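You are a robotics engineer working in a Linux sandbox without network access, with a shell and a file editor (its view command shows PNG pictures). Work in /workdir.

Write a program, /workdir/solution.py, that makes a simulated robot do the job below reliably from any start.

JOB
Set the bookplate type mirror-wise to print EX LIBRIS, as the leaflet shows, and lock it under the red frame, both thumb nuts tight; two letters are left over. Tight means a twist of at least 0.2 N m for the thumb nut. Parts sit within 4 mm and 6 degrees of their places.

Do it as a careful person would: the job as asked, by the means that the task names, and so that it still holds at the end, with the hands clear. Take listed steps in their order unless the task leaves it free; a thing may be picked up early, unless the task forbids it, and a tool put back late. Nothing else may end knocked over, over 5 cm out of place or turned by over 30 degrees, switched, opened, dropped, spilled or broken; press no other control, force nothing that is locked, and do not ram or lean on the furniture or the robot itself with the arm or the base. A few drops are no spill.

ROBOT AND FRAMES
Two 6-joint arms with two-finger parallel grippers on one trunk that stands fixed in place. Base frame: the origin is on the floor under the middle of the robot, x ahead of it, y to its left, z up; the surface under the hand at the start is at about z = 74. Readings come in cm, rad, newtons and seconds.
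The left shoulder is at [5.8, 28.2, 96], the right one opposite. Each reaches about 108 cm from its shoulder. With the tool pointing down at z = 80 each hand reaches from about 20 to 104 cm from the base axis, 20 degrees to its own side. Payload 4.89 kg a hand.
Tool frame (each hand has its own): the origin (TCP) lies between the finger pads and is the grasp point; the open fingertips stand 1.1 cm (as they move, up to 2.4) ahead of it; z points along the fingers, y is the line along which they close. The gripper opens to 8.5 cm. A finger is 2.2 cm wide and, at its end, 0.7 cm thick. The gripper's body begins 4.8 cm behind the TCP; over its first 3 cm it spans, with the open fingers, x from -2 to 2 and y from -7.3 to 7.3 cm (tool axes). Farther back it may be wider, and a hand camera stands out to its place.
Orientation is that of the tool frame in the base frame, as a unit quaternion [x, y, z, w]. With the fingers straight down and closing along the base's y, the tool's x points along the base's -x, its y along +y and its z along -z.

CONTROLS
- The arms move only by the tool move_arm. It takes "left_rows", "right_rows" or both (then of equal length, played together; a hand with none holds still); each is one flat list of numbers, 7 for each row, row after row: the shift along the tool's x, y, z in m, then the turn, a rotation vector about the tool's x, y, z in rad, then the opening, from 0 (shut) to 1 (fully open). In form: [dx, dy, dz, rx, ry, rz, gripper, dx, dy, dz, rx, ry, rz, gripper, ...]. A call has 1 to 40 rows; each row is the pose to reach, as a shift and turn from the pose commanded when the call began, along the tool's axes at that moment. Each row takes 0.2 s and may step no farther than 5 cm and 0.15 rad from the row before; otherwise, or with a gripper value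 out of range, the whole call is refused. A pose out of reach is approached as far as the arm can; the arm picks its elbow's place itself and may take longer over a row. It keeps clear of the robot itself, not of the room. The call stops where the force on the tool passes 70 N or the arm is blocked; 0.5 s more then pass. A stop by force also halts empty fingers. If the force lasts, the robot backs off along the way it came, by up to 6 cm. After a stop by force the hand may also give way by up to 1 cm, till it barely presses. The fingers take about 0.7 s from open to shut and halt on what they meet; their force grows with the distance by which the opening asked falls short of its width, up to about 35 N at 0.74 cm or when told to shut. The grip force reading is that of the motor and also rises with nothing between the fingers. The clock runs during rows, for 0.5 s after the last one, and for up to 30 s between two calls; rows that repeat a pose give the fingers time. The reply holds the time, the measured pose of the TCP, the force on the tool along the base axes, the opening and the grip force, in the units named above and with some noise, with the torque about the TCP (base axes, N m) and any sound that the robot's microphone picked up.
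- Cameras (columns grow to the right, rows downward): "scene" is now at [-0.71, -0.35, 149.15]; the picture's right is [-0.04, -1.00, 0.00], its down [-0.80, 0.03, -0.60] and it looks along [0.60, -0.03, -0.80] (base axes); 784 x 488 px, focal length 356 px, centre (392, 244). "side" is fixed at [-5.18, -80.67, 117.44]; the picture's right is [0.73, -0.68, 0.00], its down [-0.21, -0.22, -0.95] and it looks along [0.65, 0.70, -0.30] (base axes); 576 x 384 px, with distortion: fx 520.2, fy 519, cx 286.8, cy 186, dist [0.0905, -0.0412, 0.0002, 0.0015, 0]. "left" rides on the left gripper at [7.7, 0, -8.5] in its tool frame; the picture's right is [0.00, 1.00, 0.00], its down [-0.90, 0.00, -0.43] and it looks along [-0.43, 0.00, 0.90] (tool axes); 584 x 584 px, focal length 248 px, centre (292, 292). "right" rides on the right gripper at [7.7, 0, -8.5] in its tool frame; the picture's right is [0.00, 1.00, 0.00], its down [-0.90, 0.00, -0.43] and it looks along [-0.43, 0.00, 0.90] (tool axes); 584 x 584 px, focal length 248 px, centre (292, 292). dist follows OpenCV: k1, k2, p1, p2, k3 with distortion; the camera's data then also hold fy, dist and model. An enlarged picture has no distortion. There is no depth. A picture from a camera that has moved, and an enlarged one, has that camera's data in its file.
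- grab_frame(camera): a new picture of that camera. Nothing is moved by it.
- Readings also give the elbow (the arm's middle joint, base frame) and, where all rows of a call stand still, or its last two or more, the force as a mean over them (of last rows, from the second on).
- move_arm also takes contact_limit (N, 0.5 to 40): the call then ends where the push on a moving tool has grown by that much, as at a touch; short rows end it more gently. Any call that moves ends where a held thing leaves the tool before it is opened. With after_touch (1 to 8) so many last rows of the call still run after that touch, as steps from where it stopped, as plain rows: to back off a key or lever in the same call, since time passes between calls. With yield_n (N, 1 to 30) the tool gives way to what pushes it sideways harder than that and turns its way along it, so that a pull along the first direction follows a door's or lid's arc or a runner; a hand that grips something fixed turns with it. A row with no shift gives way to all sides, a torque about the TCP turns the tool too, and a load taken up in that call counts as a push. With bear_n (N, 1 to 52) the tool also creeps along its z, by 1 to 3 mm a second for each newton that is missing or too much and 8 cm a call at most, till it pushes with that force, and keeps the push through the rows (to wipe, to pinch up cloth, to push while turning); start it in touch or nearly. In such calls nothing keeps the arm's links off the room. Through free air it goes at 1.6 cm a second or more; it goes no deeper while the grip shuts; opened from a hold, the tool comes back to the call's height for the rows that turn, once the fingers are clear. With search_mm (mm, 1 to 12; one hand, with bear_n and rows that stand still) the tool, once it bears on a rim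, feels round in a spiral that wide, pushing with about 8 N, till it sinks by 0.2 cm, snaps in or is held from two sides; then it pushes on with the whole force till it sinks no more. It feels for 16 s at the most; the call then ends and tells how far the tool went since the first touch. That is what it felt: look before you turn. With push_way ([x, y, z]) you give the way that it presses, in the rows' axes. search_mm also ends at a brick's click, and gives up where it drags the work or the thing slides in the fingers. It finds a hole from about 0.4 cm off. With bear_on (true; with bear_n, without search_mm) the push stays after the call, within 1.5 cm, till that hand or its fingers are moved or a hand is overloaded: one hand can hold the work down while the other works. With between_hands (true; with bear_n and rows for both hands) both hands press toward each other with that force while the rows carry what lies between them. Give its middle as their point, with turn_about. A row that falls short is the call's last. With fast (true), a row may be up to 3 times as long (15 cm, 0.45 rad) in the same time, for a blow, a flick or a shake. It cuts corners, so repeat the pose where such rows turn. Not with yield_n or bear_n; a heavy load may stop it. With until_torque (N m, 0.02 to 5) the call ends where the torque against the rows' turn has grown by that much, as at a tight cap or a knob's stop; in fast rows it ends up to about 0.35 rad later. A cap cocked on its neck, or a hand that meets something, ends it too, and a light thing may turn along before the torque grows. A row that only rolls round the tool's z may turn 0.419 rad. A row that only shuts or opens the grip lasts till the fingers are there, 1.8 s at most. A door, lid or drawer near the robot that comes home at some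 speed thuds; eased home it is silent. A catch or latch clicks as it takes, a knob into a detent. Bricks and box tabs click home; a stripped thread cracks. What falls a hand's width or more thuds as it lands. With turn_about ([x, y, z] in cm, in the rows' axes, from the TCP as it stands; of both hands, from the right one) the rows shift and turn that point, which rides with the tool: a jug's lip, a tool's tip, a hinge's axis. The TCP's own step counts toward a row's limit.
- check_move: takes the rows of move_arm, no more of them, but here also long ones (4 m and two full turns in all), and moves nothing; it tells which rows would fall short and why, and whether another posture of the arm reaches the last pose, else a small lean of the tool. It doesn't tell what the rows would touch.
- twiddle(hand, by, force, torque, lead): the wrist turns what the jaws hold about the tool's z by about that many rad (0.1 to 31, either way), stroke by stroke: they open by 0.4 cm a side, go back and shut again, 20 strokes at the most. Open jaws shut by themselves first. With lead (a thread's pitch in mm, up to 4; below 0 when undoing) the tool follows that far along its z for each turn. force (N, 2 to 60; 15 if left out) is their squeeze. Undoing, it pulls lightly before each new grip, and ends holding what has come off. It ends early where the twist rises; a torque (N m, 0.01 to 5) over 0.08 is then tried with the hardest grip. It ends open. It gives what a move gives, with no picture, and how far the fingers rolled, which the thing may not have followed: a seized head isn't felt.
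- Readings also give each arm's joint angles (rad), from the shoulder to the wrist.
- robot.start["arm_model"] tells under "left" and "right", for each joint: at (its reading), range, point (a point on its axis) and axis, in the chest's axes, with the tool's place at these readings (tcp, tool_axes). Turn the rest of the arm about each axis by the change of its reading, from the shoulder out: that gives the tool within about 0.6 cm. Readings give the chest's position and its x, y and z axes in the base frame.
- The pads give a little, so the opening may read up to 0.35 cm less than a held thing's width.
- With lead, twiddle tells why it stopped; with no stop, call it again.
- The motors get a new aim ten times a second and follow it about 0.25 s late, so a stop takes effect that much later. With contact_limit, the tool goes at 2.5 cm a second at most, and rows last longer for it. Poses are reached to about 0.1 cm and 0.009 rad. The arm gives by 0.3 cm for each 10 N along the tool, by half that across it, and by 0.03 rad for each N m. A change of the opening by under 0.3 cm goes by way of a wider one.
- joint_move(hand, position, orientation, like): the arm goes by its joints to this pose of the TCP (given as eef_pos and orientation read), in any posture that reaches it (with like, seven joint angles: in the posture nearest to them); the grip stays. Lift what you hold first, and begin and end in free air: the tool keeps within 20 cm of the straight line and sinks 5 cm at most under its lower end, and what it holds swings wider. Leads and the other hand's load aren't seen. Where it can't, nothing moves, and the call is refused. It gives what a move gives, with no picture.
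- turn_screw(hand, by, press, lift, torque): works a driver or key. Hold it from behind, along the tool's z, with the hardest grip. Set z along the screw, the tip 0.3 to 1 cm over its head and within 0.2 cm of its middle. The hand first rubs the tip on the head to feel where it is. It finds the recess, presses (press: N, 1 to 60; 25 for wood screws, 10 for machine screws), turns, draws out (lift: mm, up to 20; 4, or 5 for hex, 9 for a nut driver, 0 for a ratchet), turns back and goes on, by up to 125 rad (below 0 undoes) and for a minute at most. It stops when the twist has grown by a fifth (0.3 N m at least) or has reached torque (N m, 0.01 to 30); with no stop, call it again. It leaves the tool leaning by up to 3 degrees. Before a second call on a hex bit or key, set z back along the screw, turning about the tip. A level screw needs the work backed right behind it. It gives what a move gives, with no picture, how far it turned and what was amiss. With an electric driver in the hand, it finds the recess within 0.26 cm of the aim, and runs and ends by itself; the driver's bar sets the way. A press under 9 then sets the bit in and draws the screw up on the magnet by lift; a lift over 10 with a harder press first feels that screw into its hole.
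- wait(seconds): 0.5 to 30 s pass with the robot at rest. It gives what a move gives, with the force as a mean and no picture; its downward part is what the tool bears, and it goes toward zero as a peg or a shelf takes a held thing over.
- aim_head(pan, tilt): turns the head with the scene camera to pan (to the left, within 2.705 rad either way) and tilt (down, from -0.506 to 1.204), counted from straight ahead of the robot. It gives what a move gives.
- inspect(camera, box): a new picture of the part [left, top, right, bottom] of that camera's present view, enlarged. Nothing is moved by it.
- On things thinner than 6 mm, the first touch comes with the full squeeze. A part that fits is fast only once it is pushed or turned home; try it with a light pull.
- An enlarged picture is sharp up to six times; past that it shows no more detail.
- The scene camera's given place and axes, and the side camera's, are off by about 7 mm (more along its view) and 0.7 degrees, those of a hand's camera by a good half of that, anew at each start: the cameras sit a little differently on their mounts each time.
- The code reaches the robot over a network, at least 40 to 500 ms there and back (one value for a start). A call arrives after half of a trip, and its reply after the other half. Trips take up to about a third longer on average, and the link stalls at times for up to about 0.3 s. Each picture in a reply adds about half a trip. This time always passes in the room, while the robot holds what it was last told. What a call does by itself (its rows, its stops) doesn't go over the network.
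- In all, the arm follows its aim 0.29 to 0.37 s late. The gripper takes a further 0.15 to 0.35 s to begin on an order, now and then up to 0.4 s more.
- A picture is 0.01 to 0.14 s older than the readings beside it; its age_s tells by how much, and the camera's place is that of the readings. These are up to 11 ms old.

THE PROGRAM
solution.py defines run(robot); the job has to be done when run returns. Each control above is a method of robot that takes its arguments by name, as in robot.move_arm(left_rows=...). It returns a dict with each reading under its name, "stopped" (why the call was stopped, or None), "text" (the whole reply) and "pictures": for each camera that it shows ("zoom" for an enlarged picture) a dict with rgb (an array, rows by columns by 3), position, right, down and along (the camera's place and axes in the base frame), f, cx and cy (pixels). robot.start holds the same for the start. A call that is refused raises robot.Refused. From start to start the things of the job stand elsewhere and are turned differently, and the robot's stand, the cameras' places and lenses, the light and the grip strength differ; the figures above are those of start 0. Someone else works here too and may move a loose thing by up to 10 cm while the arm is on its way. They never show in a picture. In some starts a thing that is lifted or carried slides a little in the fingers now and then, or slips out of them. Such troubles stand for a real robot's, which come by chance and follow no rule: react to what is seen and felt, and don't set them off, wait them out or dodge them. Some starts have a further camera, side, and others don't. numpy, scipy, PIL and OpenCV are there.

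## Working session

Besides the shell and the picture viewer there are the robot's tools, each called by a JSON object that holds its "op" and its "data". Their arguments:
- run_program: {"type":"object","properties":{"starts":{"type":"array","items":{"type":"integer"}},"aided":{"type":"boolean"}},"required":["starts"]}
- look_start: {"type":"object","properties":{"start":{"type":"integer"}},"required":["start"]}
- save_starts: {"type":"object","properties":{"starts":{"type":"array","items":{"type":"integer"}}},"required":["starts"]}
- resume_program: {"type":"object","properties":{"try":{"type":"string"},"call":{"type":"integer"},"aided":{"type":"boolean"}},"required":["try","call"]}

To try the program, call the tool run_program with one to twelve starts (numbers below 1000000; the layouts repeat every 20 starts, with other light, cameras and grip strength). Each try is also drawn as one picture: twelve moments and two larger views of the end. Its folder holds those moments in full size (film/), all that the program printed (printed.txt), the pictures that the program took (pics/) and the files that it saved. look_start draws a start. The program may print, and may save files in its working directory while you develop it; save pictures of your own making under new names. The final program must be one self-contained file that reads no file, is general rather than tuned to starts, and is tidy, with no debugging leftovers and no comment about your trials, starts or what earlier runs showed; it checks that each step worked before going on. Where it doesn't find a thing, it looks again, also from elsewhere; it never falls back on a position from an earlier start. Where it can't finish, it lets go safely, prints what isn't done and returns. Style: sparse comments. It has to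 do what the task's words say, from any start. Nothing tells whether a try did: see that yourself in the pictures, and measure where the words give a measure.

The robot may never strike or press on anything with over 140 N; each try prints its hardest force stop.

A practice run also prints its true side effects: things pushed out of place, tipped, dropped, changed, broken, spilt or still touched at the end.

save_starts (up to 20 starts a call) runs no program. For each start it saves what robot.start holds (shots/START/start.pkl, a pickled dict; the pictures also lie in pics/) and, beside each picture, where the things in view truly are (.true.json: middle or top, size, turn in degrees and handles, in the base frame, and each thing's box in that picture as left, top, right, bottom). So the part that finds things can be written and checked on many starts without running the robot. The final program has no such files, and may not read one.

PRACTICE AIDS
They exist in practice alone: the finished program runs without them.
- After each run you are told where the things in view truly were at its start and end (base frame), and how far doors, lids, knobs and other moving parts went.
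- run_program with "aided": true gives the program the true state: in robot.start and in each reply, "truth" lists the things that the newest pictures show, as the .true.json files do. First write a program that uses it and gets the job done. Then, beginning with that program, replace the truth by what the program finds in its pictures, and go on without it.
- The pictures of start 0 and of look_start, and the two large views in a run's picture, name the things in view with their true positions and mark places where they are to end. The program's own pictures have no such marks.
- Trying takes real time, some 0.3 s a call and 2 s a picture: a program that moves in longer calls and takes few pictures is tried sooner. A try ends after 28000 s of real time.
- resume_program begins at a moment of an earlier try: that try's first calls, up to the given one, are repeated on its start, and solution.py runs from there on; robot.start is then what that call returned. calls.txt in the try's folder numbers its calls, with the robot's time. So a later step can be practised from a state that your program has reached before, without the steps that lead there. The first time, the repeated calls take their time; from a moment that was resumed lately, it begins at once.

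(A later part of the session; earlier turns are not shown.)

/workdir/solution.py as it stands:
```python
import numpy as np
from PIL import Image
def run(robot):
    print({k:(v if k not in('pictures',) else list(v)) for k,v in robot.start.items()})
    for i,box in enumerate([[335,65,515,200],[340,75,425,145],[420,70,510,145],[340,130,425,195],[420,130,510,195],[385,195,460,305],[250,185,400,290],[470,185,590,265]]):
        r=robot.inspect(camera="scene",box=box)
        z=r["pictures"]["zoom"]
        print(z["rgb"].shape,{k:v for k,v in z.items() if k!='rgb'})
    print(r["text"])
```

View /workdir/my/scenes0.png

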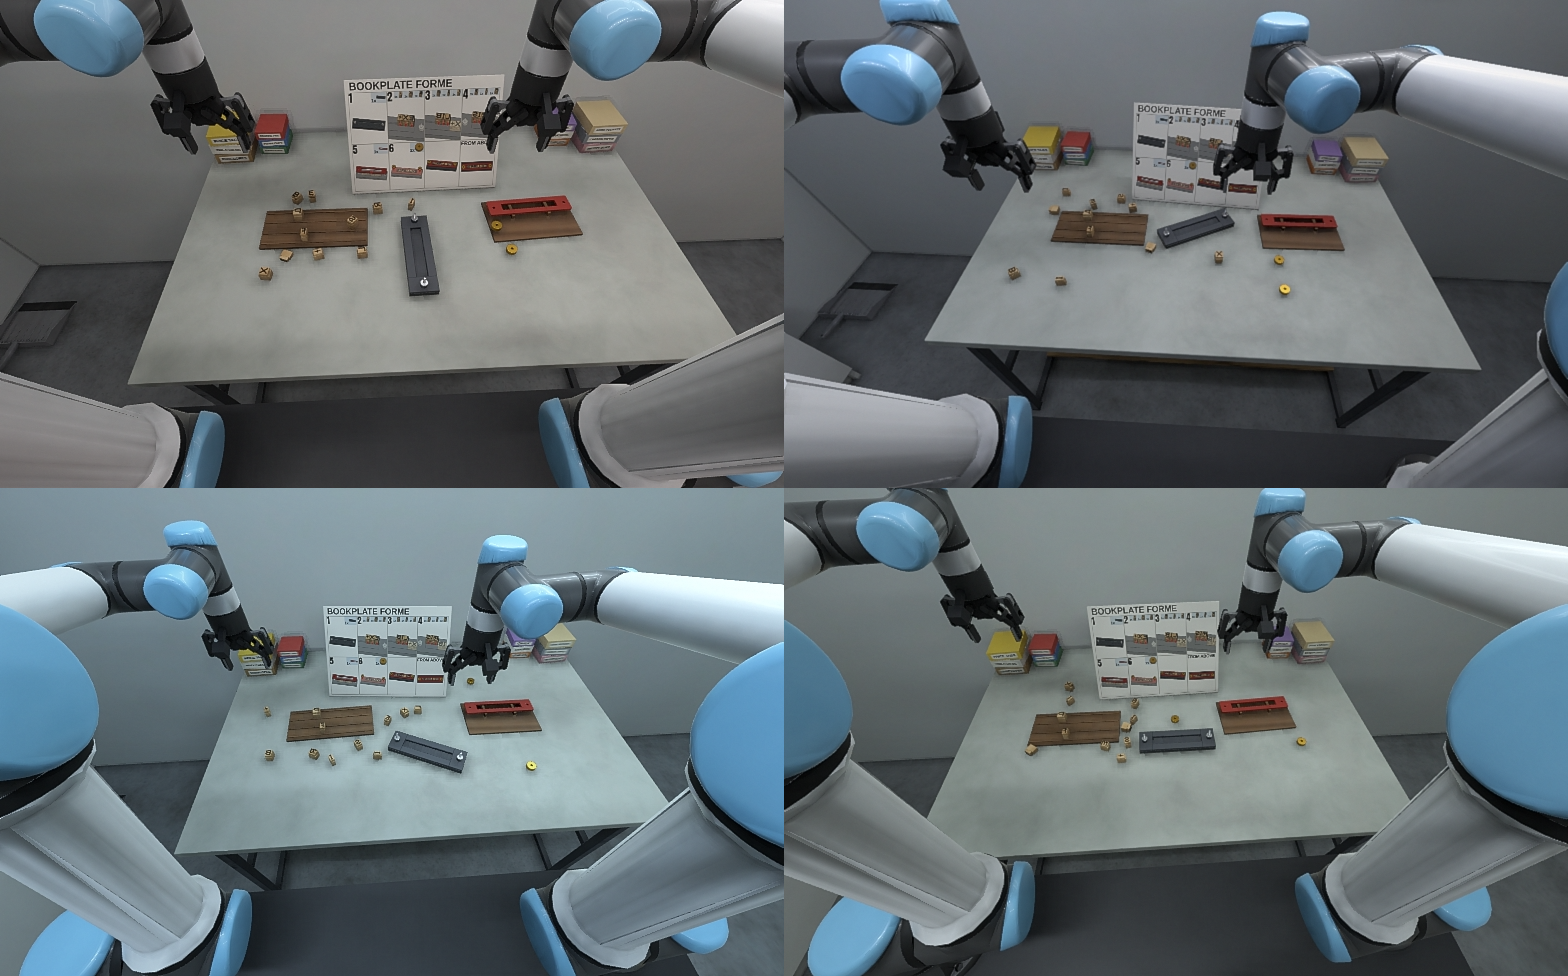

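View /workdir/my/scenes4.png

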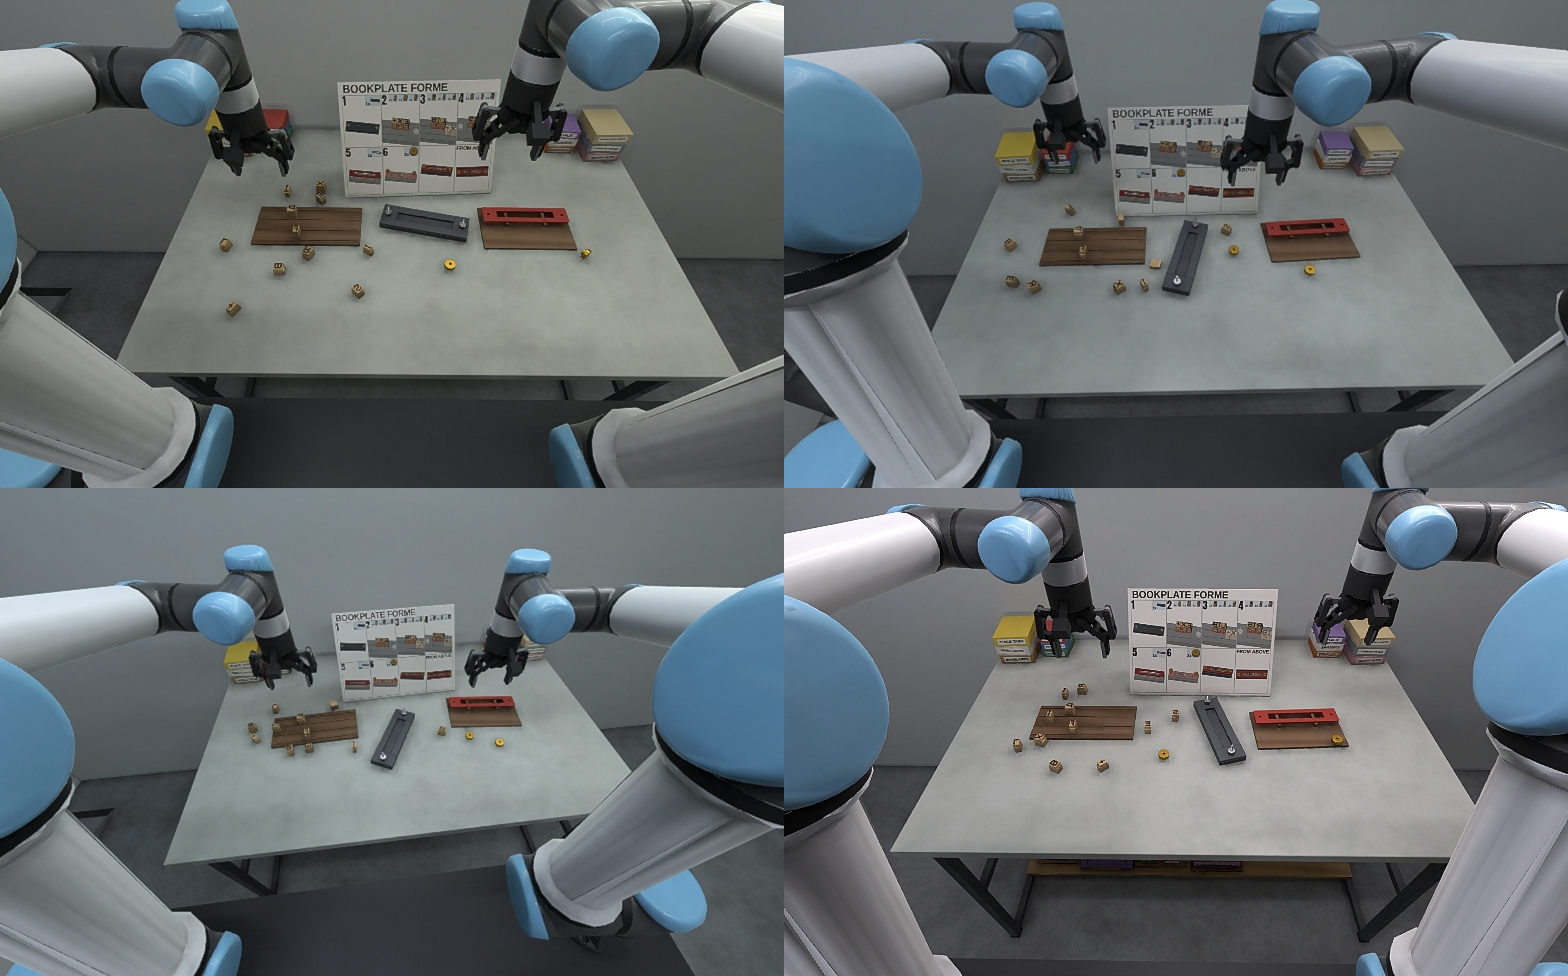

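View /workdir/my/scenes8.png

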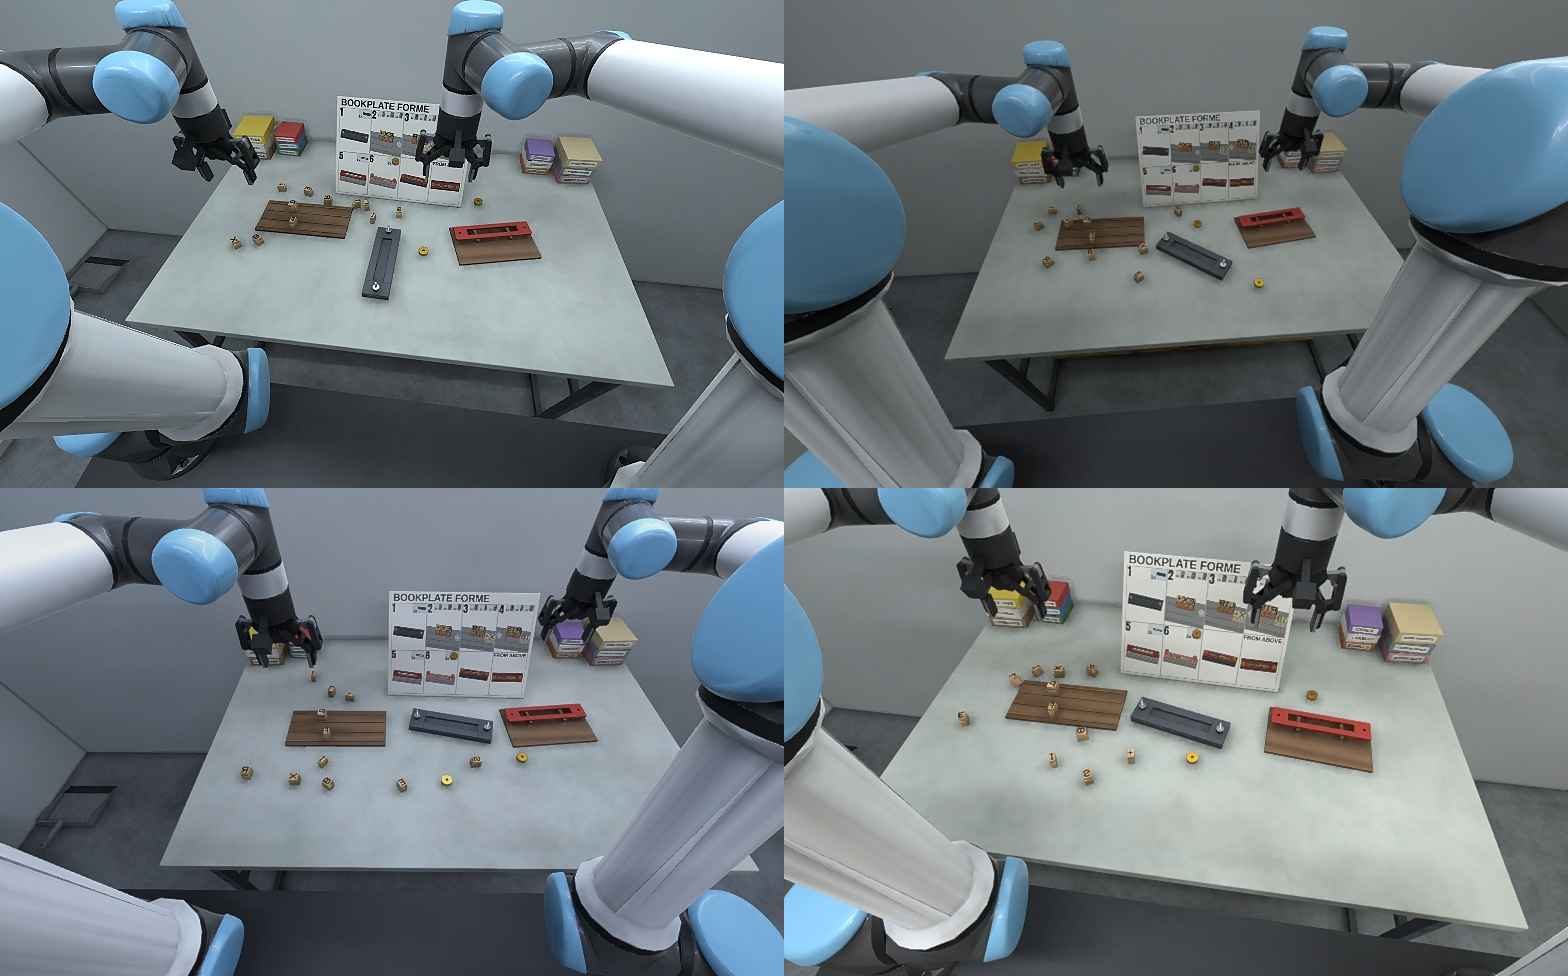

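View /workdir/my/scenes12.png

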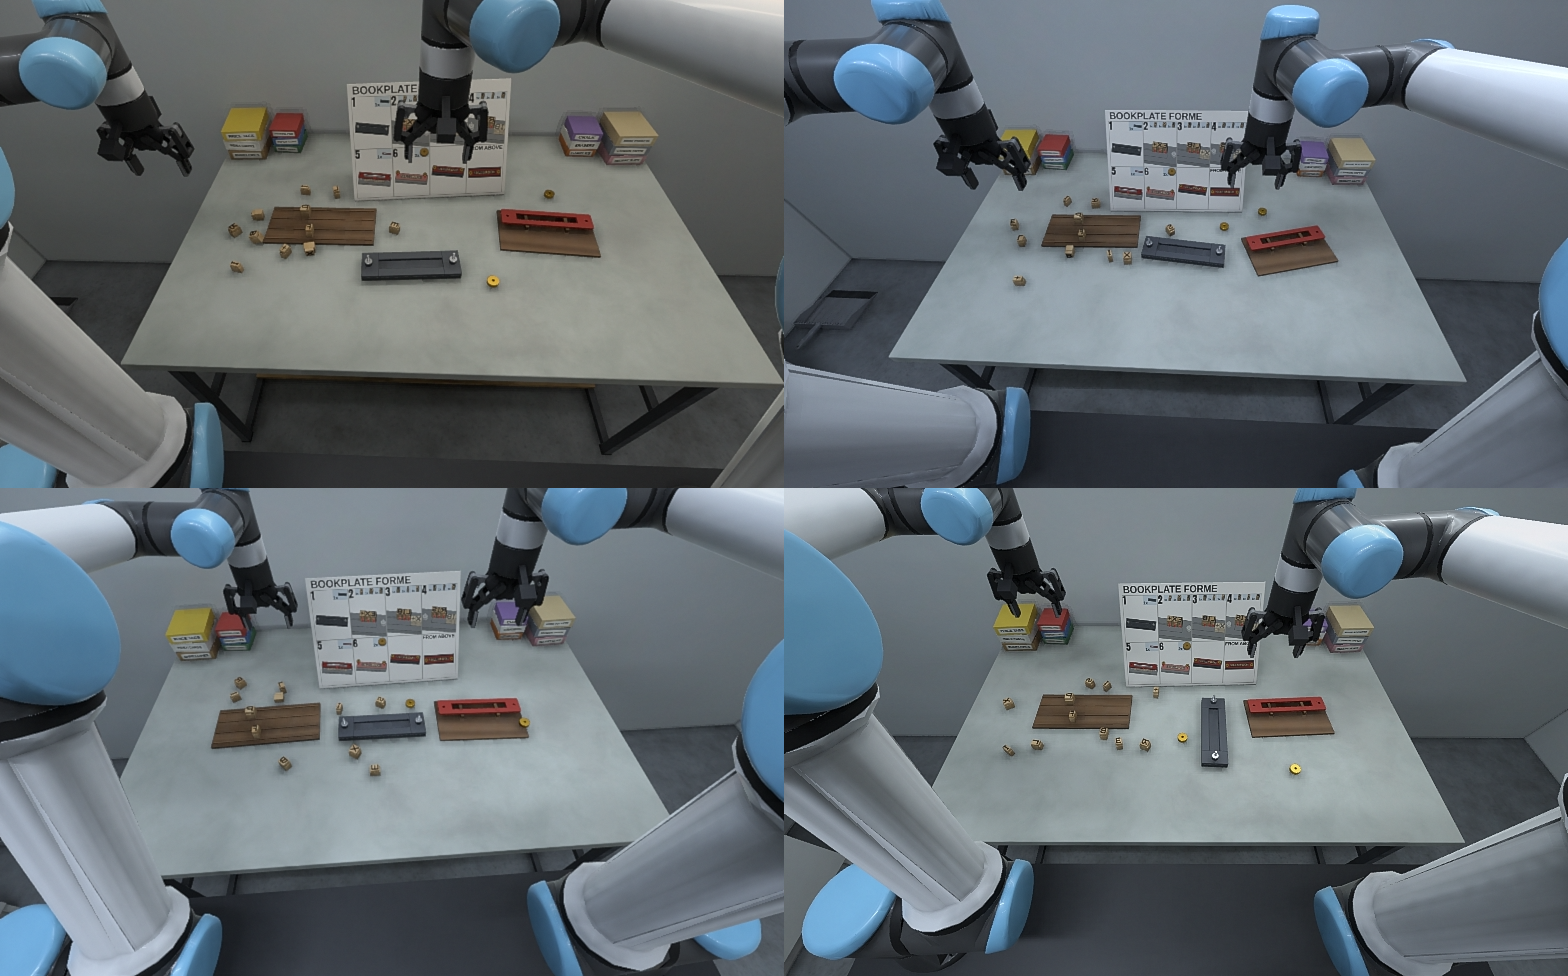

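View /workdir/my/scenes16.png

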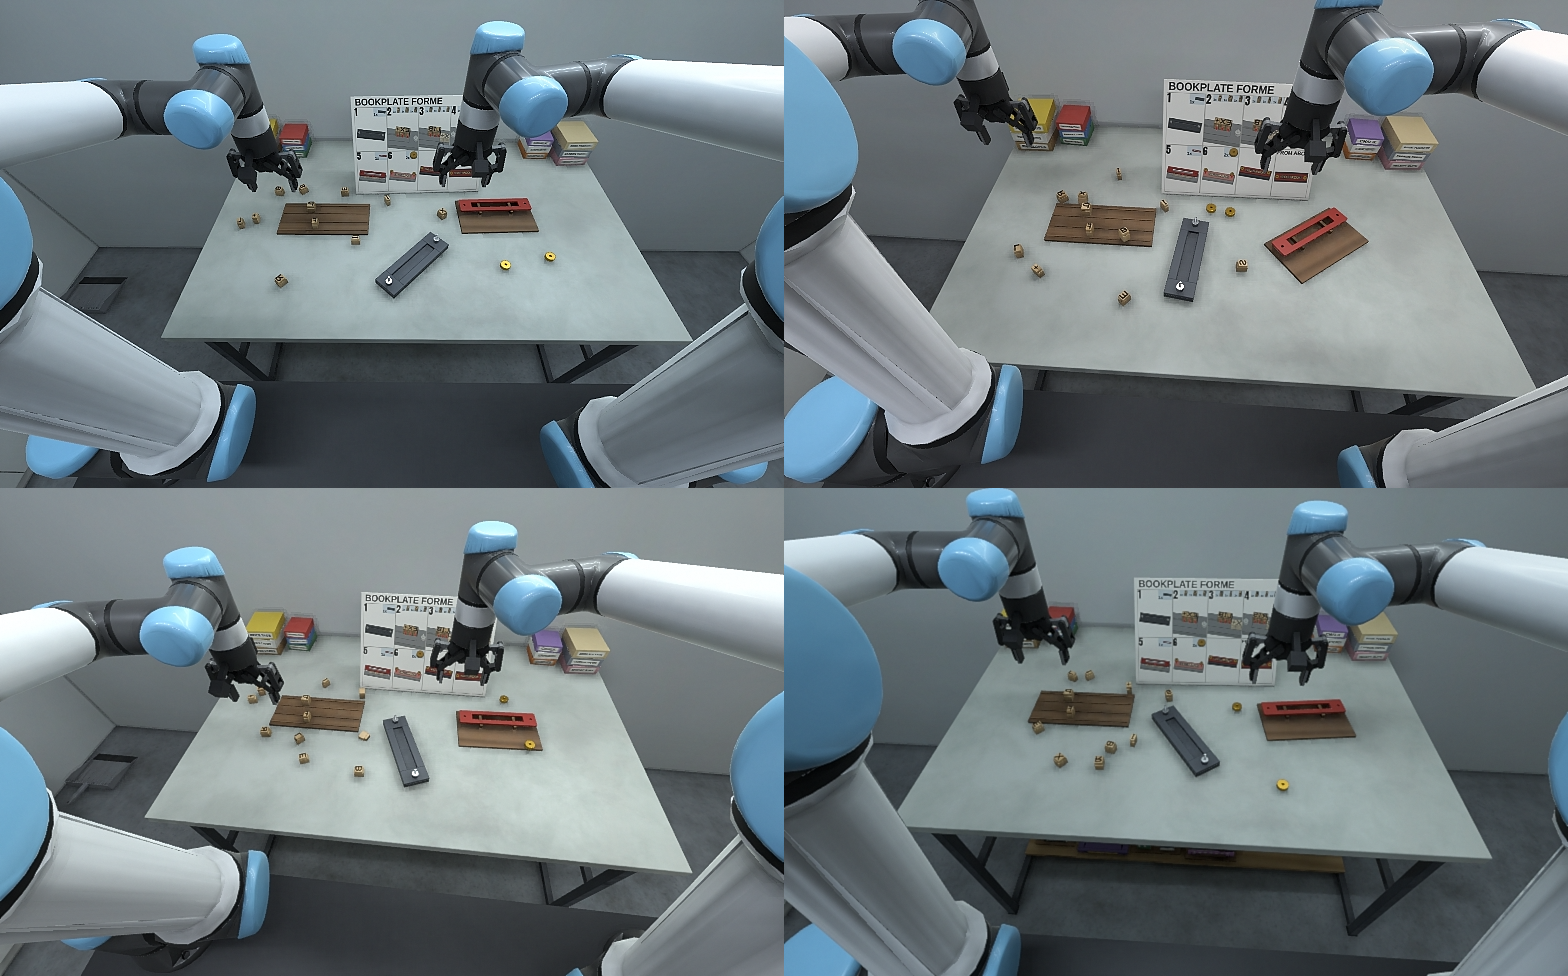

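```bash
cd /workdir; mkdir -p dev; cat > dev/base.py <<'EOF'
import time, pickle
import numpy as np
from scipy.spatial.transform import Rotation as Rot

def Rz(a): return Rot.from_rotvec([0,0,a]).as_matrix()
def Ry(a): return Rot.from_rotvec([0,a,0]).as_matrix()
def Rx(a): return Rot.from_rotvec([a,0,0]).as_matrix()
DOWN=np.diag([-1.,1,-1])
class Bot:
    def __init__(s,robot):
        s.r=robot; s.last=robot.start; s.grip={'left':1.,'right':1.}; s.log=[]
    def pose(s,h):
        return np.array(s.last[h+'_eef_pos'],float),Rot.from_quat(s.last[h+'_orientation']).as_matrix()
    def go(s,h,p,R=None,grip=None,step=4.5,hold=1,**kw):
        p0,R0=s.pose(h)
        if R is None:R=R0
        if grip is not None: s.grip[h]=grip
        d=R0.T@(np.array(p)-p0); w=Rot.from_matrix(R0.T@R).as_rotvec()
        n=int(max(1,np.ceil(np.linalg.norm(d)/step),np.ceil(np.linalg.norm(w)/0.14)))
        rows=[]
        for i in list(range(1,n+1))+[n]*hold:
            rows+=list(d*i/n/100)+list(w*i/n)+[s.grip[h]]
        t=time.time()
        s.last=s.r.move_arm(**{h+'_rows':[float(x) for x in rows]},**kw)
        p1,R1=s.pose(h)
        print(h,'go',np.round(p,2),'err',np.round(p1-p,3),np.round(Rot.from_matrix(R1@R.T).as_rotvec(),4),'stop',s.last['stopped'],'w',s.last[h+'_grip_width'],'F',s.last[h+'_force'],'t',s.last['t'],'real %.1f'%(time.time()-t))
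        return s.last
    def snap(s,cam,box=None,tag=''):
        t=time.time()
        r=s.r.grab_frame(camera=cam) if box is None else s.r.inspect(camera=cam,box=[int(b) for b in box])
        pic=r['pictures']['zoom' if box is not None else cam]
        d=dict(pic); d['tag']=tag; d['cam']=cam; d['truth']=r.get('truth')
        if cam in('left','right'): d['tool']=s.pose(cam); d['width']=s.last[cam+'_grip_width']
        s.log.append(d)
        return pic
    def save(s,name='log.pkl'):
        pickle.dump(s.log,open(name,'wb'))
CAMP=np.array([7.7,0,-8.5]); CAMA=np.array([-0.43,0,0.903])
def look_pose(target,dist,yaw,tilt=0.):
    R=Rz(yaw)@Ry(tilt)@DOWN
    return np.array(target)-R@(CAMP+dist*CAMA),R
EOF
cat dev/base.py > solution.py; cat >> solution.py <<'EOF'
def run(robot):
    b=Bot(robot)
    print([a for a in dir(robot) if not a.startswith('_')])
    bed=np.array([51.5,-9.8,75.5])
    r=b.go('right',*look_pose(bed,24,0,0.44))
    print(r['text']); print(r.keys(), list(r['pictures']))
    r=b.go('right',*look_pose(bed,24,0,0.44))
    t=time.time(); b.snap('right'); print('snap',time.time()-t)
    t=time.time(); b.snap('right',[146,146,438,438]); print('zoom',time.time()-t)
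    for yaw,tilt in[(0,0),(0.8,0),(1.57,0),(1.57,-0.4),(1.57,0.44),(-0.8,0),(-1.57,0),(-1.57,-0.4)]:
        b.go('right',*look_pose(bed,24,yaw,tilt))
        b.snap('right')
        b.snap('right',[146,146,438,438])
        print(b.last['right_joint angles'])
    b.save()
EOF
```

```text
(no output)
```

{"op": "run_program", "data": {"starts": [0], "aided": true}}

```text
start 0: the program ran to its end; ended at 23 s after 28 calls; force stops 0; side effects: none; picture: runs/003_start0/film.png
truly, at the start (base frame, cm): type bed middle [51.5, -9.8, 76.6], turned -178.0 degrees; letter e block middle [72.5, 18.7, 75.4], turned 99.0 degrees; letter x block middle [46.9, 27.7, 75.4], turned -7.0 degrees; star block middle [52.0, 15.4, 75.4], turned 14.0 degrees; letter l block middle [52.1, 4.4, 75.4], turned 6.0 degrees; letter i block middle [68.1, -9.3, 75.4], turned -115.0 degrees; letter b block middle [72.0, 22.9, 75.4], turned 59.0 degrees; letter r block middle [67.0, 0.2, 75.4], turned 5.0 degrees; letter i block middle [52.4, 23.7, 74.6], turned 146.0 degrees; letter s block middle [61.5, 6.9, 76.2], turned -131.0 degrees; locking frame middle [65.3, -41.4, 76.3], turned -87.0 degrees; thumb nut middle [51.6, -33.7, 74.7], turned -151.0 degrees; thumb nut middle [58.8, -31.2, 75.5], turned 45.0 degrees; letter f block middle [58.0, 19.3, 76.2], turned -90.0 degrees; letter p block middle [65.0, 21.6, 76.2], turned -90.0 degrees; type board middle [61.5, 17.0, 74.5], turned -90.0 degrees
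truly, at the end (base frame, cm): type bed middle [51.5, -9.8, 76.6], turned -178.0 degrees; letter e block middle [72.5, 18.7, 75.4], turned 99.0 degrees; letter x block middle [46.9, 27.7, 75.4], turned -7.0 degrees; star block middle [52.0, 15.4, 75.4], turned 14.0 degrees; letter l block middle [52.1, 4.4, 75.4], turned 6.0 degrees; letter i block middle [68.1, -9.3, 75.4], turned -115.0 degrees; letter b block middle [72.0, 22.9, 75.4], turned 59.0 degrees; letter r block middle [67.0, 0.2, 75.4], turned 5.0 degrees; letter i block middle [52.4, 23.7, 74.6], turned 146.0 degrees; letter s block middle [61.5, 6.9, 76.2], turned -131.0 degrees; locking frame middle [65.3, -41.4, 76.3], turned -87.0 degrees; thumb nut middle [51.6, -33.7, 74.7], turned -151.0 degrees; thumb nut middle [58.8, -31.2, 75.5], turned 45.0 degrees; letter f block middle [58.0, 19.3, 76.2], turned -90.0 degrees; type board middle [61.5, 17.0, 74.5], turned -90.0 degrees; letter p block middle [65.0, 21.6, 76.2], turned -90.0 degrees
: [0.1, -0.3, -0.7]
right_moment: [0.02, 0.03, -0.01]
right_grip_width: 8.51
right_grasp_force: 0.1
right_joint angles: [0.298, 0.548, 0.0, 1.497, 1.621, 1.45, 0.271]
right_elbow: [27.12, -34.83, 132.38]
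right joints allow a turn about the tool's z of: [2.793, -3.316]
chest position: [-0.02, 0.0, 96.0]
chest axes: [[1.0, 0.0001, 0.0001], [-0.0001, 1.0, 0.0001], [-0.0001, -0.0001, 1.0]]
head pan, tilt: [-0.044, 0.927]
dict_keys(['stopped', 'text', 't', 'left_eef_pos', 'left_orientation', 'left_force', 'left_moment', 'left_grip_width', 'left_grasp_force', 'left_joint angles', 'left_elbow', 'right_eef_pos', 'right_orientation', 'right_force', 'right_moment', 'right_grip_width', 'right_grasp_force', 'right_joint angles', 'right_elbow', "right joints allow a turn about the tool's z of", 'chest position', 'chest axes', 'head pan, tilt', 'truth', 'pictures']) []
right go [54.74 -9.8  88.53] err [-0.05  -0.04   0.047] [ 0.0069 -0.0005 -0.0056] stop None w 8.51 F [0.1, -0.4, 0.6] t 3.3 real 1.4
snap 1.7883925437927246
zoom 1.5595834255218506
right go [48.88 -9.8  88.67] err [-0.05   0.02   0.178] [-0.004  0.006  0.   ] stop None w 8.51 F [0.0, 0.4, 0.1] t 5.2 real 2.3
[0.393, 0.262, 0.0, 1.967, 2.222, 1.573, 0.394]
right go [ 49.67 -11.68  88.67] err [-0.045 -0.001 -0.092] [ 0.0016 -0.0037  0.0011] stop None w 8.51 F [0.5, 1.2, 0.2] t 7.5 real 2.8
[0.353, 0.253, 0.0, 1.99, 2.246, 1.571, -0.449]
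right go [ 51.5  -12.42  88.67] err [-0.038 -0.01   0.008] [ 0.0028 -0.      0.0008] stop None w 8.51 F [0.3, 0.8, -0.4] t 9.8 real 3.1
[0.325, 0.276, 0.0, 1.955, 2.231, 1.567, -1.244]
right go [ 51.49 -17.34  86.61] err [0.036 0.003 0.068] [ 0.0001 -0.0042 -0.    ] stop None w 8.51 F [0.8, -0.3, 0.3] t 11.5 real 1.8
[0.04, 0.222, 0.0, 2.171, 2.414, 1.171, -1.527]
right go [51.5  -6.56 88.53] err [ 0.017  0.02  -0.073] [-0.0009 -0.0017 -0.0003] stop None w 8.51 F [-0.4, 0.3, 0.1] t 14.1 real 3.4
[0.579, 0.494, 0.0, 1.63, 1.871, 1.937, -0.942]
right go [49.67 -7.92 88.67] err [0.015 0.031 0.028] [-0.0055  0.0023 -0.0011] stop None w 8.51 F [0.3, 0.4, 0.0] t 18.8 real 4.9
[0.421, 0.302, 0.0, 1.916, 2.215, 1.574, 1.222]
right go [51.5  -7.18 88.67] err [-0.118 -0.09   0.008] [ 0.0042  0.0042 -0.0008] stop None w 8.51 F [0.4, -0.5, 0.2] t 21.1 real 2.7
[0.414, 0.335, 0.0, 1.869, 2.204, 1.566, 1.984]
right go [51.49 -2.26 86.61] err [ 0.006 -0.023  0.118] [-0.0001 -0.0003  0.005 ] stop None w 8.51 F [-1.0, 0.2, 0.2] t 22.8 real 1.8
[0.623, 0.559, 0.0, 1.567, 1.885, 1.895, 2.227]
```

```bash
cd /workdir; head -c 2500 runs/003_start0/printed.txt; ls runs/003_start0 runs/003_start0/pics; cat runs/003_start0/calls.txt | head -20; cat runs/003_start0/pics/003*.json
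```

```text
['Refused', 'start']
right go [54.74 -9.8  88.53] err [ 0.15  -0.01  -0.153] [-0.0054 -0.0005  0.0033] stop None w 8.51 F [0.1, -0.3, -0.7] t 2.2 real 3.2
t: 2.2
left_eef_pos: [53.19, 27.73, 108.25]
left_orientation: [0.0, 1.0, 0.0, 0.0]
left_force: [0.8, 0.1, -1.1]
left_moment: [0.0, -0.01, -0.01]
left_grip_width: 8.5
left_grasp_force: 0.1
left_joint angles: [0.017, -0.03, 0.0, 1.756, 1.726, 1.571, 0.017]
left_elbow: [4.74, 41.46, 138.33]
right_eef_pos: [54.89, -9.81, 88.38]
right_orientation: [-0.001, 0.976, -0.003, -0.218]
right_force: [0.1, -0.3, -0.7]
right_moment: [0.02, 0.03, -0.01]
right_grip_width: 8.51
right_grasp_force: 0.1
right_joint angles: [0.298, 0.548, 0.0, 1.497, 1.621, 1.45, 0.271]
right_elbow: [27.12, -34.83, 132.38]
right joints allow a turn about the tool's z of: [2.793, -3.316]
chest position: [-0.02, 0.0, 96.0]
chest axes: [[1.0, 0.0001, 0.0001], [-0.0001, 1.0, 0.0001], [-0.0001, -0.0001, 1.0]]
head pan, tilt: [-0.044, 0.927]
dict_keys(['stopped', 'text', 't', 'left_eef_pos', 'left_orientation', 'left_force', 'left_moment', 'left_grip_width', 'left_grasp_force', 'left_joint angles', 'left_elbow', 'right_eef_pos', 'right_orientation', 'right_force', 'right_moment', 'right_grip_width', 'right_grasp_force', 'right_joint angles', 'right_elbow', "right joints allow a turn about the tool's z of", 'chest position', 'chest axes', 'head pan, tilt', 'truth', 'pictures']) []
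right go [54.74 -9.8  88.53] err [-0.05  -0.04   0.047] [ 0.0069 -0.0005 -0.0056] stop None w 8.51 F [0.1, -0.4, 0.6] t 3.3 real 1.4
snap 1.7883925437927246
zoom 1.5595834255218506
right go [48.88 -9.8  88.67] err [-0.05   0.02   0.178] [-0.004  0.006  0.   ] stop None w 8.51 F [0.0, 0.4, 0.1] t 5.2 real 2.3
[0.393, 0.262, 0.0, 1.967, 2.222, 1.573, 0.394]
right go [ 49.67 -11.68  88.67] err [-0.045 -0.001 -0.092] [ 0.0016 -0.0037  0.0011] stop None w 8.51 F [0.5, 1.2, 0.2] t 7.5 real 2.8
[0.353, 0.253, 0.0, 1.99, 2.246, 1.571, -0.449]
right go [ 51.5  -12.42  88.67] err [-0.038 -0.01   0.008] [ 0.0028 -0.      0.0008] stop None w 8.51 F [0.3, 0.8, -0.4] t 9.8 real 3.1
[0.325, 0.276, 0.0, 1.955, 2.231, 1.567, -1.244]
right go [ 51.49 -17.34  86.61] err [0.036 0.003 0.068] [ 0.0001 -0.0042 -0.    ] stop None w 8.51 F [0.8, -0.3, 0.3] t 11.5 real 1.8
[0.04, 0.222, 0.0, 2.171, 2.414, 1.171, -1.527]
right go [51.5  -6.56 88.53] err [ 0.017  0.02  -0.073] [-0.0009 -0.0017 -0.0003] stop None w 8.51 F [-0.4, 0.3, 0.1] t 14.1 real 3.4
[0.579, 0.494, 0.0, 1.63, 1.871, 1.937, -0.942]runs/003_start0:
calls.txt
film
film.png
log.pkl
pics
printed.txt
solution.py

runs/003_start0/pics:
000_left.json
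000_left.png
000_right.json
000_right.png
000_scene.json
000_scene.png
000_side.json
000_side.png
003_right.json
003_right.png
004_zoom.json
004_zoom.png
007_right.json
007_right.png
008_zoom.json
008_zoom.png
010_right.json
010_right.png
011_zoom.json
011_zoom.png
013_right.json
013_right.png
014_zoom.json
014_zoom.png
017_right.json
017_right.png
018_zoom.json
018_zoom.png
020_right.json
020_right.png
021_zoom.json
021_zoom.png
024_right.json
024_right.png
025_zoom.json
025_zoom.png
027_right.json
027_right.png
028_zoom.json
028_zoom.png
030_right.json
030_right.png
031_zoom.json
031_zoom.png
1 2.2 s move_arm
2 3.3 s move_arm
3 3.3 s grab_frame
4 3.4 s inspect
5 5.2 s move_arm
6 5.2 s grab_frame
7 5.4 s inspect
8 7.5 s move_arm
9 7.6 s grab_frame
10 7.7 s inspect
11 9.8 s move_arm
12 9.9 s grab_frame
13 10.0 s inspect
14 11.5 s move_arm
15 11.6 s grab_frame
16 11.7 s inspect
17 14.1 s move_arm
18 14.1 s grab_frame
19 14.2 s inspect
20 18.8 s move_arm
{"position": [51.19, -9.94, 99.54], "right": [0.0066, 1.0, 0.0059], "down": [1.0, -0.0066, 0.004], "along": [0.0041, 0.0059, -1.0], "f": 248.4, "cx": 292.0, "cy": 292.0, "age_s": 0.024}
```

```bash
cd /workdir; cat > dev/sheet.py <<'EOF'
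import sys,numpy as np
from PIL import Image
def sheet(ims,cols,out,scale=1):
    ims=[np.array(Image.open(i).convert('RGB')) if isinstance(i,str) else i for i in ims]
    h=max(i.shape[0] for i in ims); w=max(i.shape[1] for i in ims)
    rows=(len(ims)+cols-1)//cols
    S=np.zeros((rows*h,cols*w,3),np.uint8)
    for k,i in enumerate(ims):
        if i.ndim==2: i=np.dstack([i]*3)
        S[k//cols*h:k//cols*h+i.shape[0],k%cols*w:k%cols*w+i.shape[1]]=i
    im=Image.fromarray(S)
    if scale!=1: im=im.resize((int(im.width*scale),int(im.height*scale)),Image.LANCZOS)
    im.save(out)
if __name__=='__main__':
    sheet(sys.argv[4:],int(sys.argv[2]),sys.argv[1],float(sys.argv[3]))
EOF
P=runs/003_start0/pics; python3 dev/sheet.py my/s.png 3 1 $P/003_right.png $P/004_zoom.png $P/007_right.png $P/014_zoom.png $P/018_zoom.png $P/031_zoom.png
```

```text
(no output)
```

View /workdir/my/s.png

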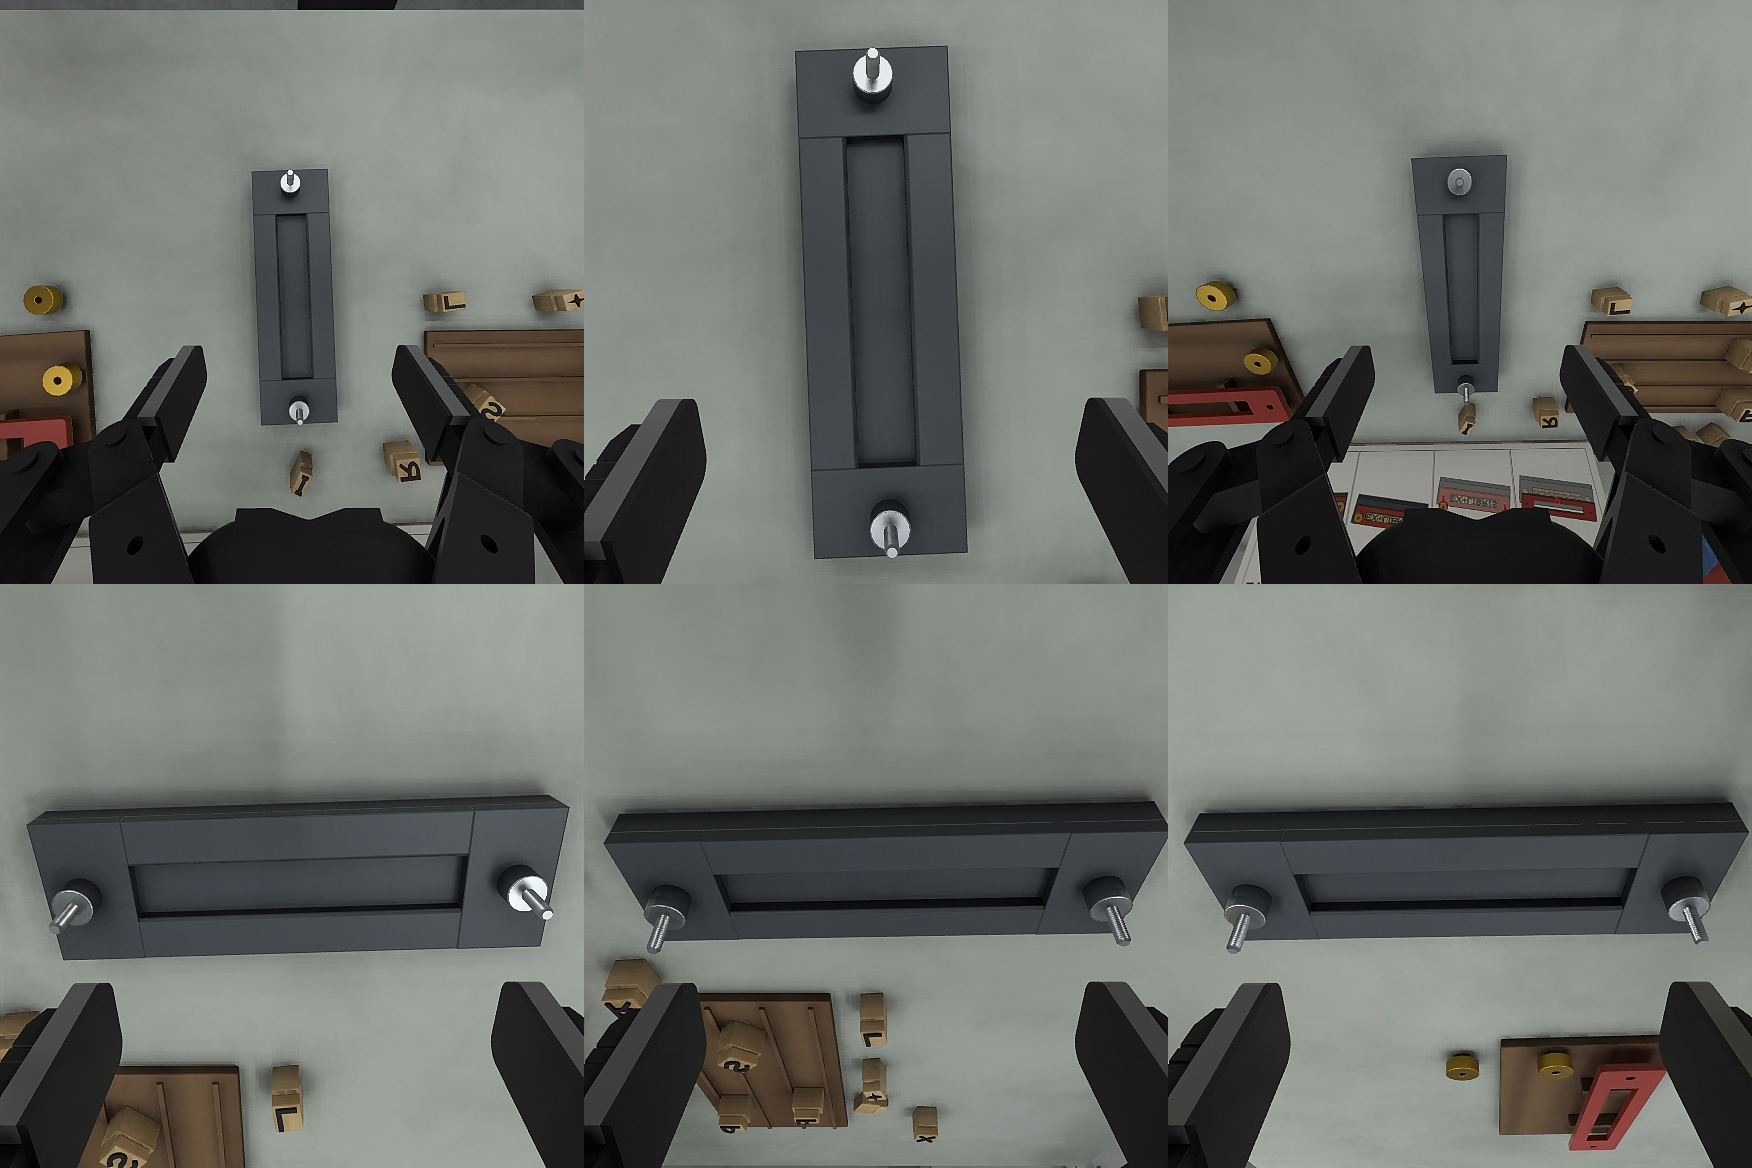

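```bash
cd /workdir; cat >> dev/base.py <<'EOF'
CR=np.array([[0,1,0],[-0.9032,0,-0.4293],[-0.4293,0,0.9032]])
def hand_px(b,h,X):
    p,R=b.pose(h); v=CR@(R.T@(np.array(X)-p)-CAMP)
    return 292+248.4*v[:2]/v[2], v[2]
def zoom_on(b,h,X,rad,tag=''):
    u,z=hand_px(b,h,X); r=max(248.4*rad/z,40)
    u=np.clip(u,r,584-r)
    return b.snap(h,[u[0]-r,u[1]-r,u[0]+r,u[1]+r],tag)
def cam_pose(cam_at,yaw,tilt=0.):
    R=Rz(yaw)@Ry(tilt)@DOWN
    return np.array(cam_at)-R@CAMP,R
EOF
cat dev/base.py > solution.py; cat >> solution.py <<'EOF'
def run(robot):
    b=Bot(robot)
    T=robot.start['truth']
    for t in T:
        if 'block' not in t['name']: continue
        c=np.array(t['centre']); top=np.array([c[0],c[1],t['foot_top_z'][1]])
        b.go('left',*cam_pose([c[0],c[1],91],0,0.0))
        zoom_on(b,'left',top,2.2,t['name']+' top')
        b.go('left',*cam_pose([c[0]-9,c[1],91],0,0.0))
        zoom_on(b,'left',c,2.6,t['name']+' obl')
        b.go('left',*cam_pose([c[0]-2,c[1]+9,91],0,0.0))
        zoom_on(b,'left',c,2.6,t['name']+' obl2')
    c=np.array([60,14,75.])
    for yaw,tilt in[(0,0),(0,0.44),(0.8,0),(1.57,0),(1.57,-0.4),(1.57,0.44),(-0.8,0),(-1.57,0),(-1.57,0.4)]:
        b.go('left',*look_pose(c,24,yaw,tilt))
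        b.snap('left',[120,80,464,424],'cal')
    b.go('left',[50,35,100],DOWN)
    for c,n in(([65.3,-41.4,76.3],'frame'),([51.6,-33.7,74.7],'nut')):
        c=np.array(c)
        for d in([0,0],[-9,0],[-2,9],[-2,-9]):
            b.go('right',*cam_pose([c[0]+d[0],c[1]+d[1],(96 if n=='frame' else 90)],0,0.0))
            zoom_on(b,'right',c,13 if n=='frame' else 2.6,n)
    for s in(1,-1):
        c=np.array([65.3+s*0.45,-41.4-s*8.5,76.3])
        for d in([0,0],[-9,0]):
            b.go('right',*cam_pose([c[0]+d[0],c[1]+d[1],90],0,0.0))
            zoom_on(b,'right',c,4,'frame end')
    for s in(1,-1):
        c=np.array([51.5+s*8.5,-9.8+s*0.3,76.3])
        for d in([0,0],[-9,0],[-2,-10]):
            b.go('right',*cam_pose([c[0]+d[0],c[1]+d[1],92],0,0.0))
            zoom_on(b,'right',c,4.5,'bed end')
    c=np.array([51.5,-9.8,75.5])
    for yaw,tilt in[(0,0),(0,0.44),(0.8,0),(1.57,0),(1.57,-0.4),(1.57,0.44),(-0.8,0),(-1.57,0),(-1.57,0.4)]:
        b.go('right',*look_pose(c,24,yaw,tilt))
        b.snap('right',[136,136,448,448],'bed')
    b.save()
EOF
```

```text
(no output)
```

{"op": "run_program", "data": {"starts": [0], "aided": true}}

```text
start 0: the program ran to its end; ended at 135 s after 139 calls; force stops 0; side effects: none; picture: runs/004_start0/film.png
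truly, at the start (base frame, cm): type bed middle [51.5, -9.8, 76.6], turned -178.0 degrees; letter e block middle [72.5, 18.7, 75.4], turned 99.0 degrees; letter x block middle [46.9, 27.7, 75.4], turned -7.0 degrees; star block middle [52.0, 15.4, 75.4], turned 14.0 degrees; letter l block middle [52.1, 4.4, 75.4], turned 6.0 degrees; letter i block middle [68.1, -9.3, 75.4], turned -115.0 degrees; letter b block middle [72.0, 22.9, 75.4], turned 59.0 degrees; letter r block middle [67.0, 0.2, 75.4], turned 5.0 degrees; letter i block middle [52.4, 23.7, 74.6], turned 146.0 degrees; letter s block middle [61.5, 6.9, 76.2], turned -131.0 degrees; locking frame middle [65.3, -41.4, 76.3], turned -87.0 degrees; thumb nut middle [51.6, -33.7, 74.7], turned -151.0 degrees; thumb nut middle [58.8, -31.2, 75.5], turned 45.0 degrees; letter f block middle [58.0, 19.3, 76.2], turned -90.0 degrees; letter p block middle [65.0, 21.6, 76.2], turned -90.0 degrees; type board middle [61.5, 17.0, 74.5], turned -90.0 degrees
truly, at the end (base frame, cm): type bed middle [51.5, -9.8, 76.6], turned -178.0 degrees; letter e block middle [72.5, 18.7, 75.4], turned 99.0 degrees; letter x block middle [46.9, 27.7, 75.4], turned -7.0 degrees; star block middle [52.0, 15.4, 75.4], turned 14.0 degrees; letter l block middle [52.1, 4.4, 75.4], turned 6.0 degrees; letter i block middle [68.1, -9.3, 75.4], turned -115.0 degrees; letter b block middle [72.0, 22.9, 75.4], turned 59.0 degrees; letter r block middle [67.0, 0.2, 75.4], turned 5.0 degrees; letter i block middle [52.4, 23.7, 74.6], turned 146.0 degrees; letter s block middle [61.5, 6.9, 76.2], turned -131.0 degrees; locking frame middle [65.3, -41.4, 76.3], turned -87.0 degrees; thumb nut middle [51.6, -33.7, 74.7], turned -151.0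 degrees; thumb nut middle [58.8, -31.2, 75.5], turned 45.0 degrees; letter f block middle [58.0, 19.3, 76.2], turned -90.0 degrees; letter p block middle [65.0, 21.6, 76.2], turned -90.0 degrees; bookplate leaflet middle [84.0, -12.9, 87.3], turned -90.0 degrees
ight go [ 73.45 -49.9   81.5 ] err [-0.03 -0.12  0.08] [ 0.    -0.004  0.   ] stop None w 8.51 F [0.6, -0.2, -0.2] t 99.0 real 2.3
right go [ 64.45 -49.9   81.5 ] err [0.03 0.08 0.05] [ 0.002 -0.002  0.   ] stop None w 8.51 F [-1.1, 0.1, -0.7] t 100.4 real 1.5
right go [ 72.55 -32.9   81.5 ] err [-0.17  0.13  0.02] [-0.004  0.002  0.   ] stop None w 8.51 F [0.0, 0.9, -0.7] t 102.6 real 2.5
right go [ 63.55 -32.9   81.5 ] err [-0.04 -0.04  0.12] [0.004 0.002 0.   ] stop None w 8.51 F [-0.3, -0.5, 0.0] t 104.3 real 1.9
right go [67.7 -9.5 83.5] err [-0.17 -0.3  -0.21] [0.    0.002 0.   ] stop None w 8.51 F [0.0, -0.3, -0.7] t 106.5 real 2.3
right go [58.7 -9.5 83.5] err [ 0.26  0.17 -0.02] [ 0.002  0.    -0.002] stop None w 8.51 F [0.7, 0.1, -0.5] t 108.0 real 1.5
right go [ 65.7 -19.5  83.5] err [-0.19  0.14  0.16] [ 0.002 -0.002 -0.002] stop None w 8.51 F [-0.9, 0.3, 0.5] t 109.6 real 1.7
right go [ 50.7 -10.1  83.5] err [ 0.45 -0.12 -0.18] [-0.006 -0.004 -0.002] stop None w 8.51 F [-0.5, 0.3, 0.0] t 111.4 real 1.8
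right go [ 41.7 -10.1  83.5] err [-0.29  0.05  0.03] [0.004 0.004 0.006] stop None w 8.51 F [-0.3, 0.4, 0.0] t 113.0 real 1.4
right go [ 48.7 -20.1  83.5] err [-0.02 -0.33  0.07] [-0.002 -0.004 -0.004] stop None w 8.51 F [-0.2, 0.1, 0.4] t 114.6 real 1.4
right go [48.88 -9.8  88.67] err [ 0.08   0.03  -0.082] [-0.004  0.004  0.006] stop None w 8.51 F [1.1, 0.6, -0.4] t 116.2 real 1.6
right go [54.74 -9.8  88.53] err [0.04  0.12  0.037] [ 0.0054 -0.0005 -0.0033] stop None w 8.51 F [0.9, 0.3, -0.4] t 118.0 real 1.8
right go [ 49.67 -11.68  88.67] err [-0.045  0.029 -0.092] [-0.0029 -0.0034  0.0011] stop None w 8.51 F [0.6, 0.6, -0.6] t 120.4 real 2.3
right go [ 51.5  -12.42  88.67] err [0.012 0.04  0.058] [-0.0028  0.0028 -0.002 ] stop None w 8.51 F [1.0, -0.2, -0.9] t 122.6 real 2.5
right go [ 51.49 -17.34  86.61] err [ 0.006 -0.127  0.088] [ 0.0045  0.0003 -0.0006] stop None w 8.51 F [0.5, 0.0, -0.1] t 124.2 real 1.8
right go [51.5  -6.56 88.53] err [-0.063 -0.04  -0.223] [-0.0033 -0.0069  0.0023] stop None w 8.51 F [0.3, 0.2, -0.1] t 126.7 real 2.6
right go [49.67 -7.92 88.67] err [0.075 0.111 0.078] [0.0013 0.0081 0.0007] stop None w 8.51 F [0.3, 0.1, 0.3] t 131.3 real 5.0
right go [51.5  -7.18 88.67] err [-0.108  0.02  -0.052] [-0.      0.0028 -0.0022] stop None w 8.51 F [-0.4, 0.1, -0.5] t 133.5 real 2.4
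right go [ 51.5  -12.52  88.65] err [ 0.178 -0.114  0.008] [ 0.0001 -0.0075  0.0006] stop None w 8.51 F [-1.0, -0.3, 0.3] t 135.1 real 1.7
```

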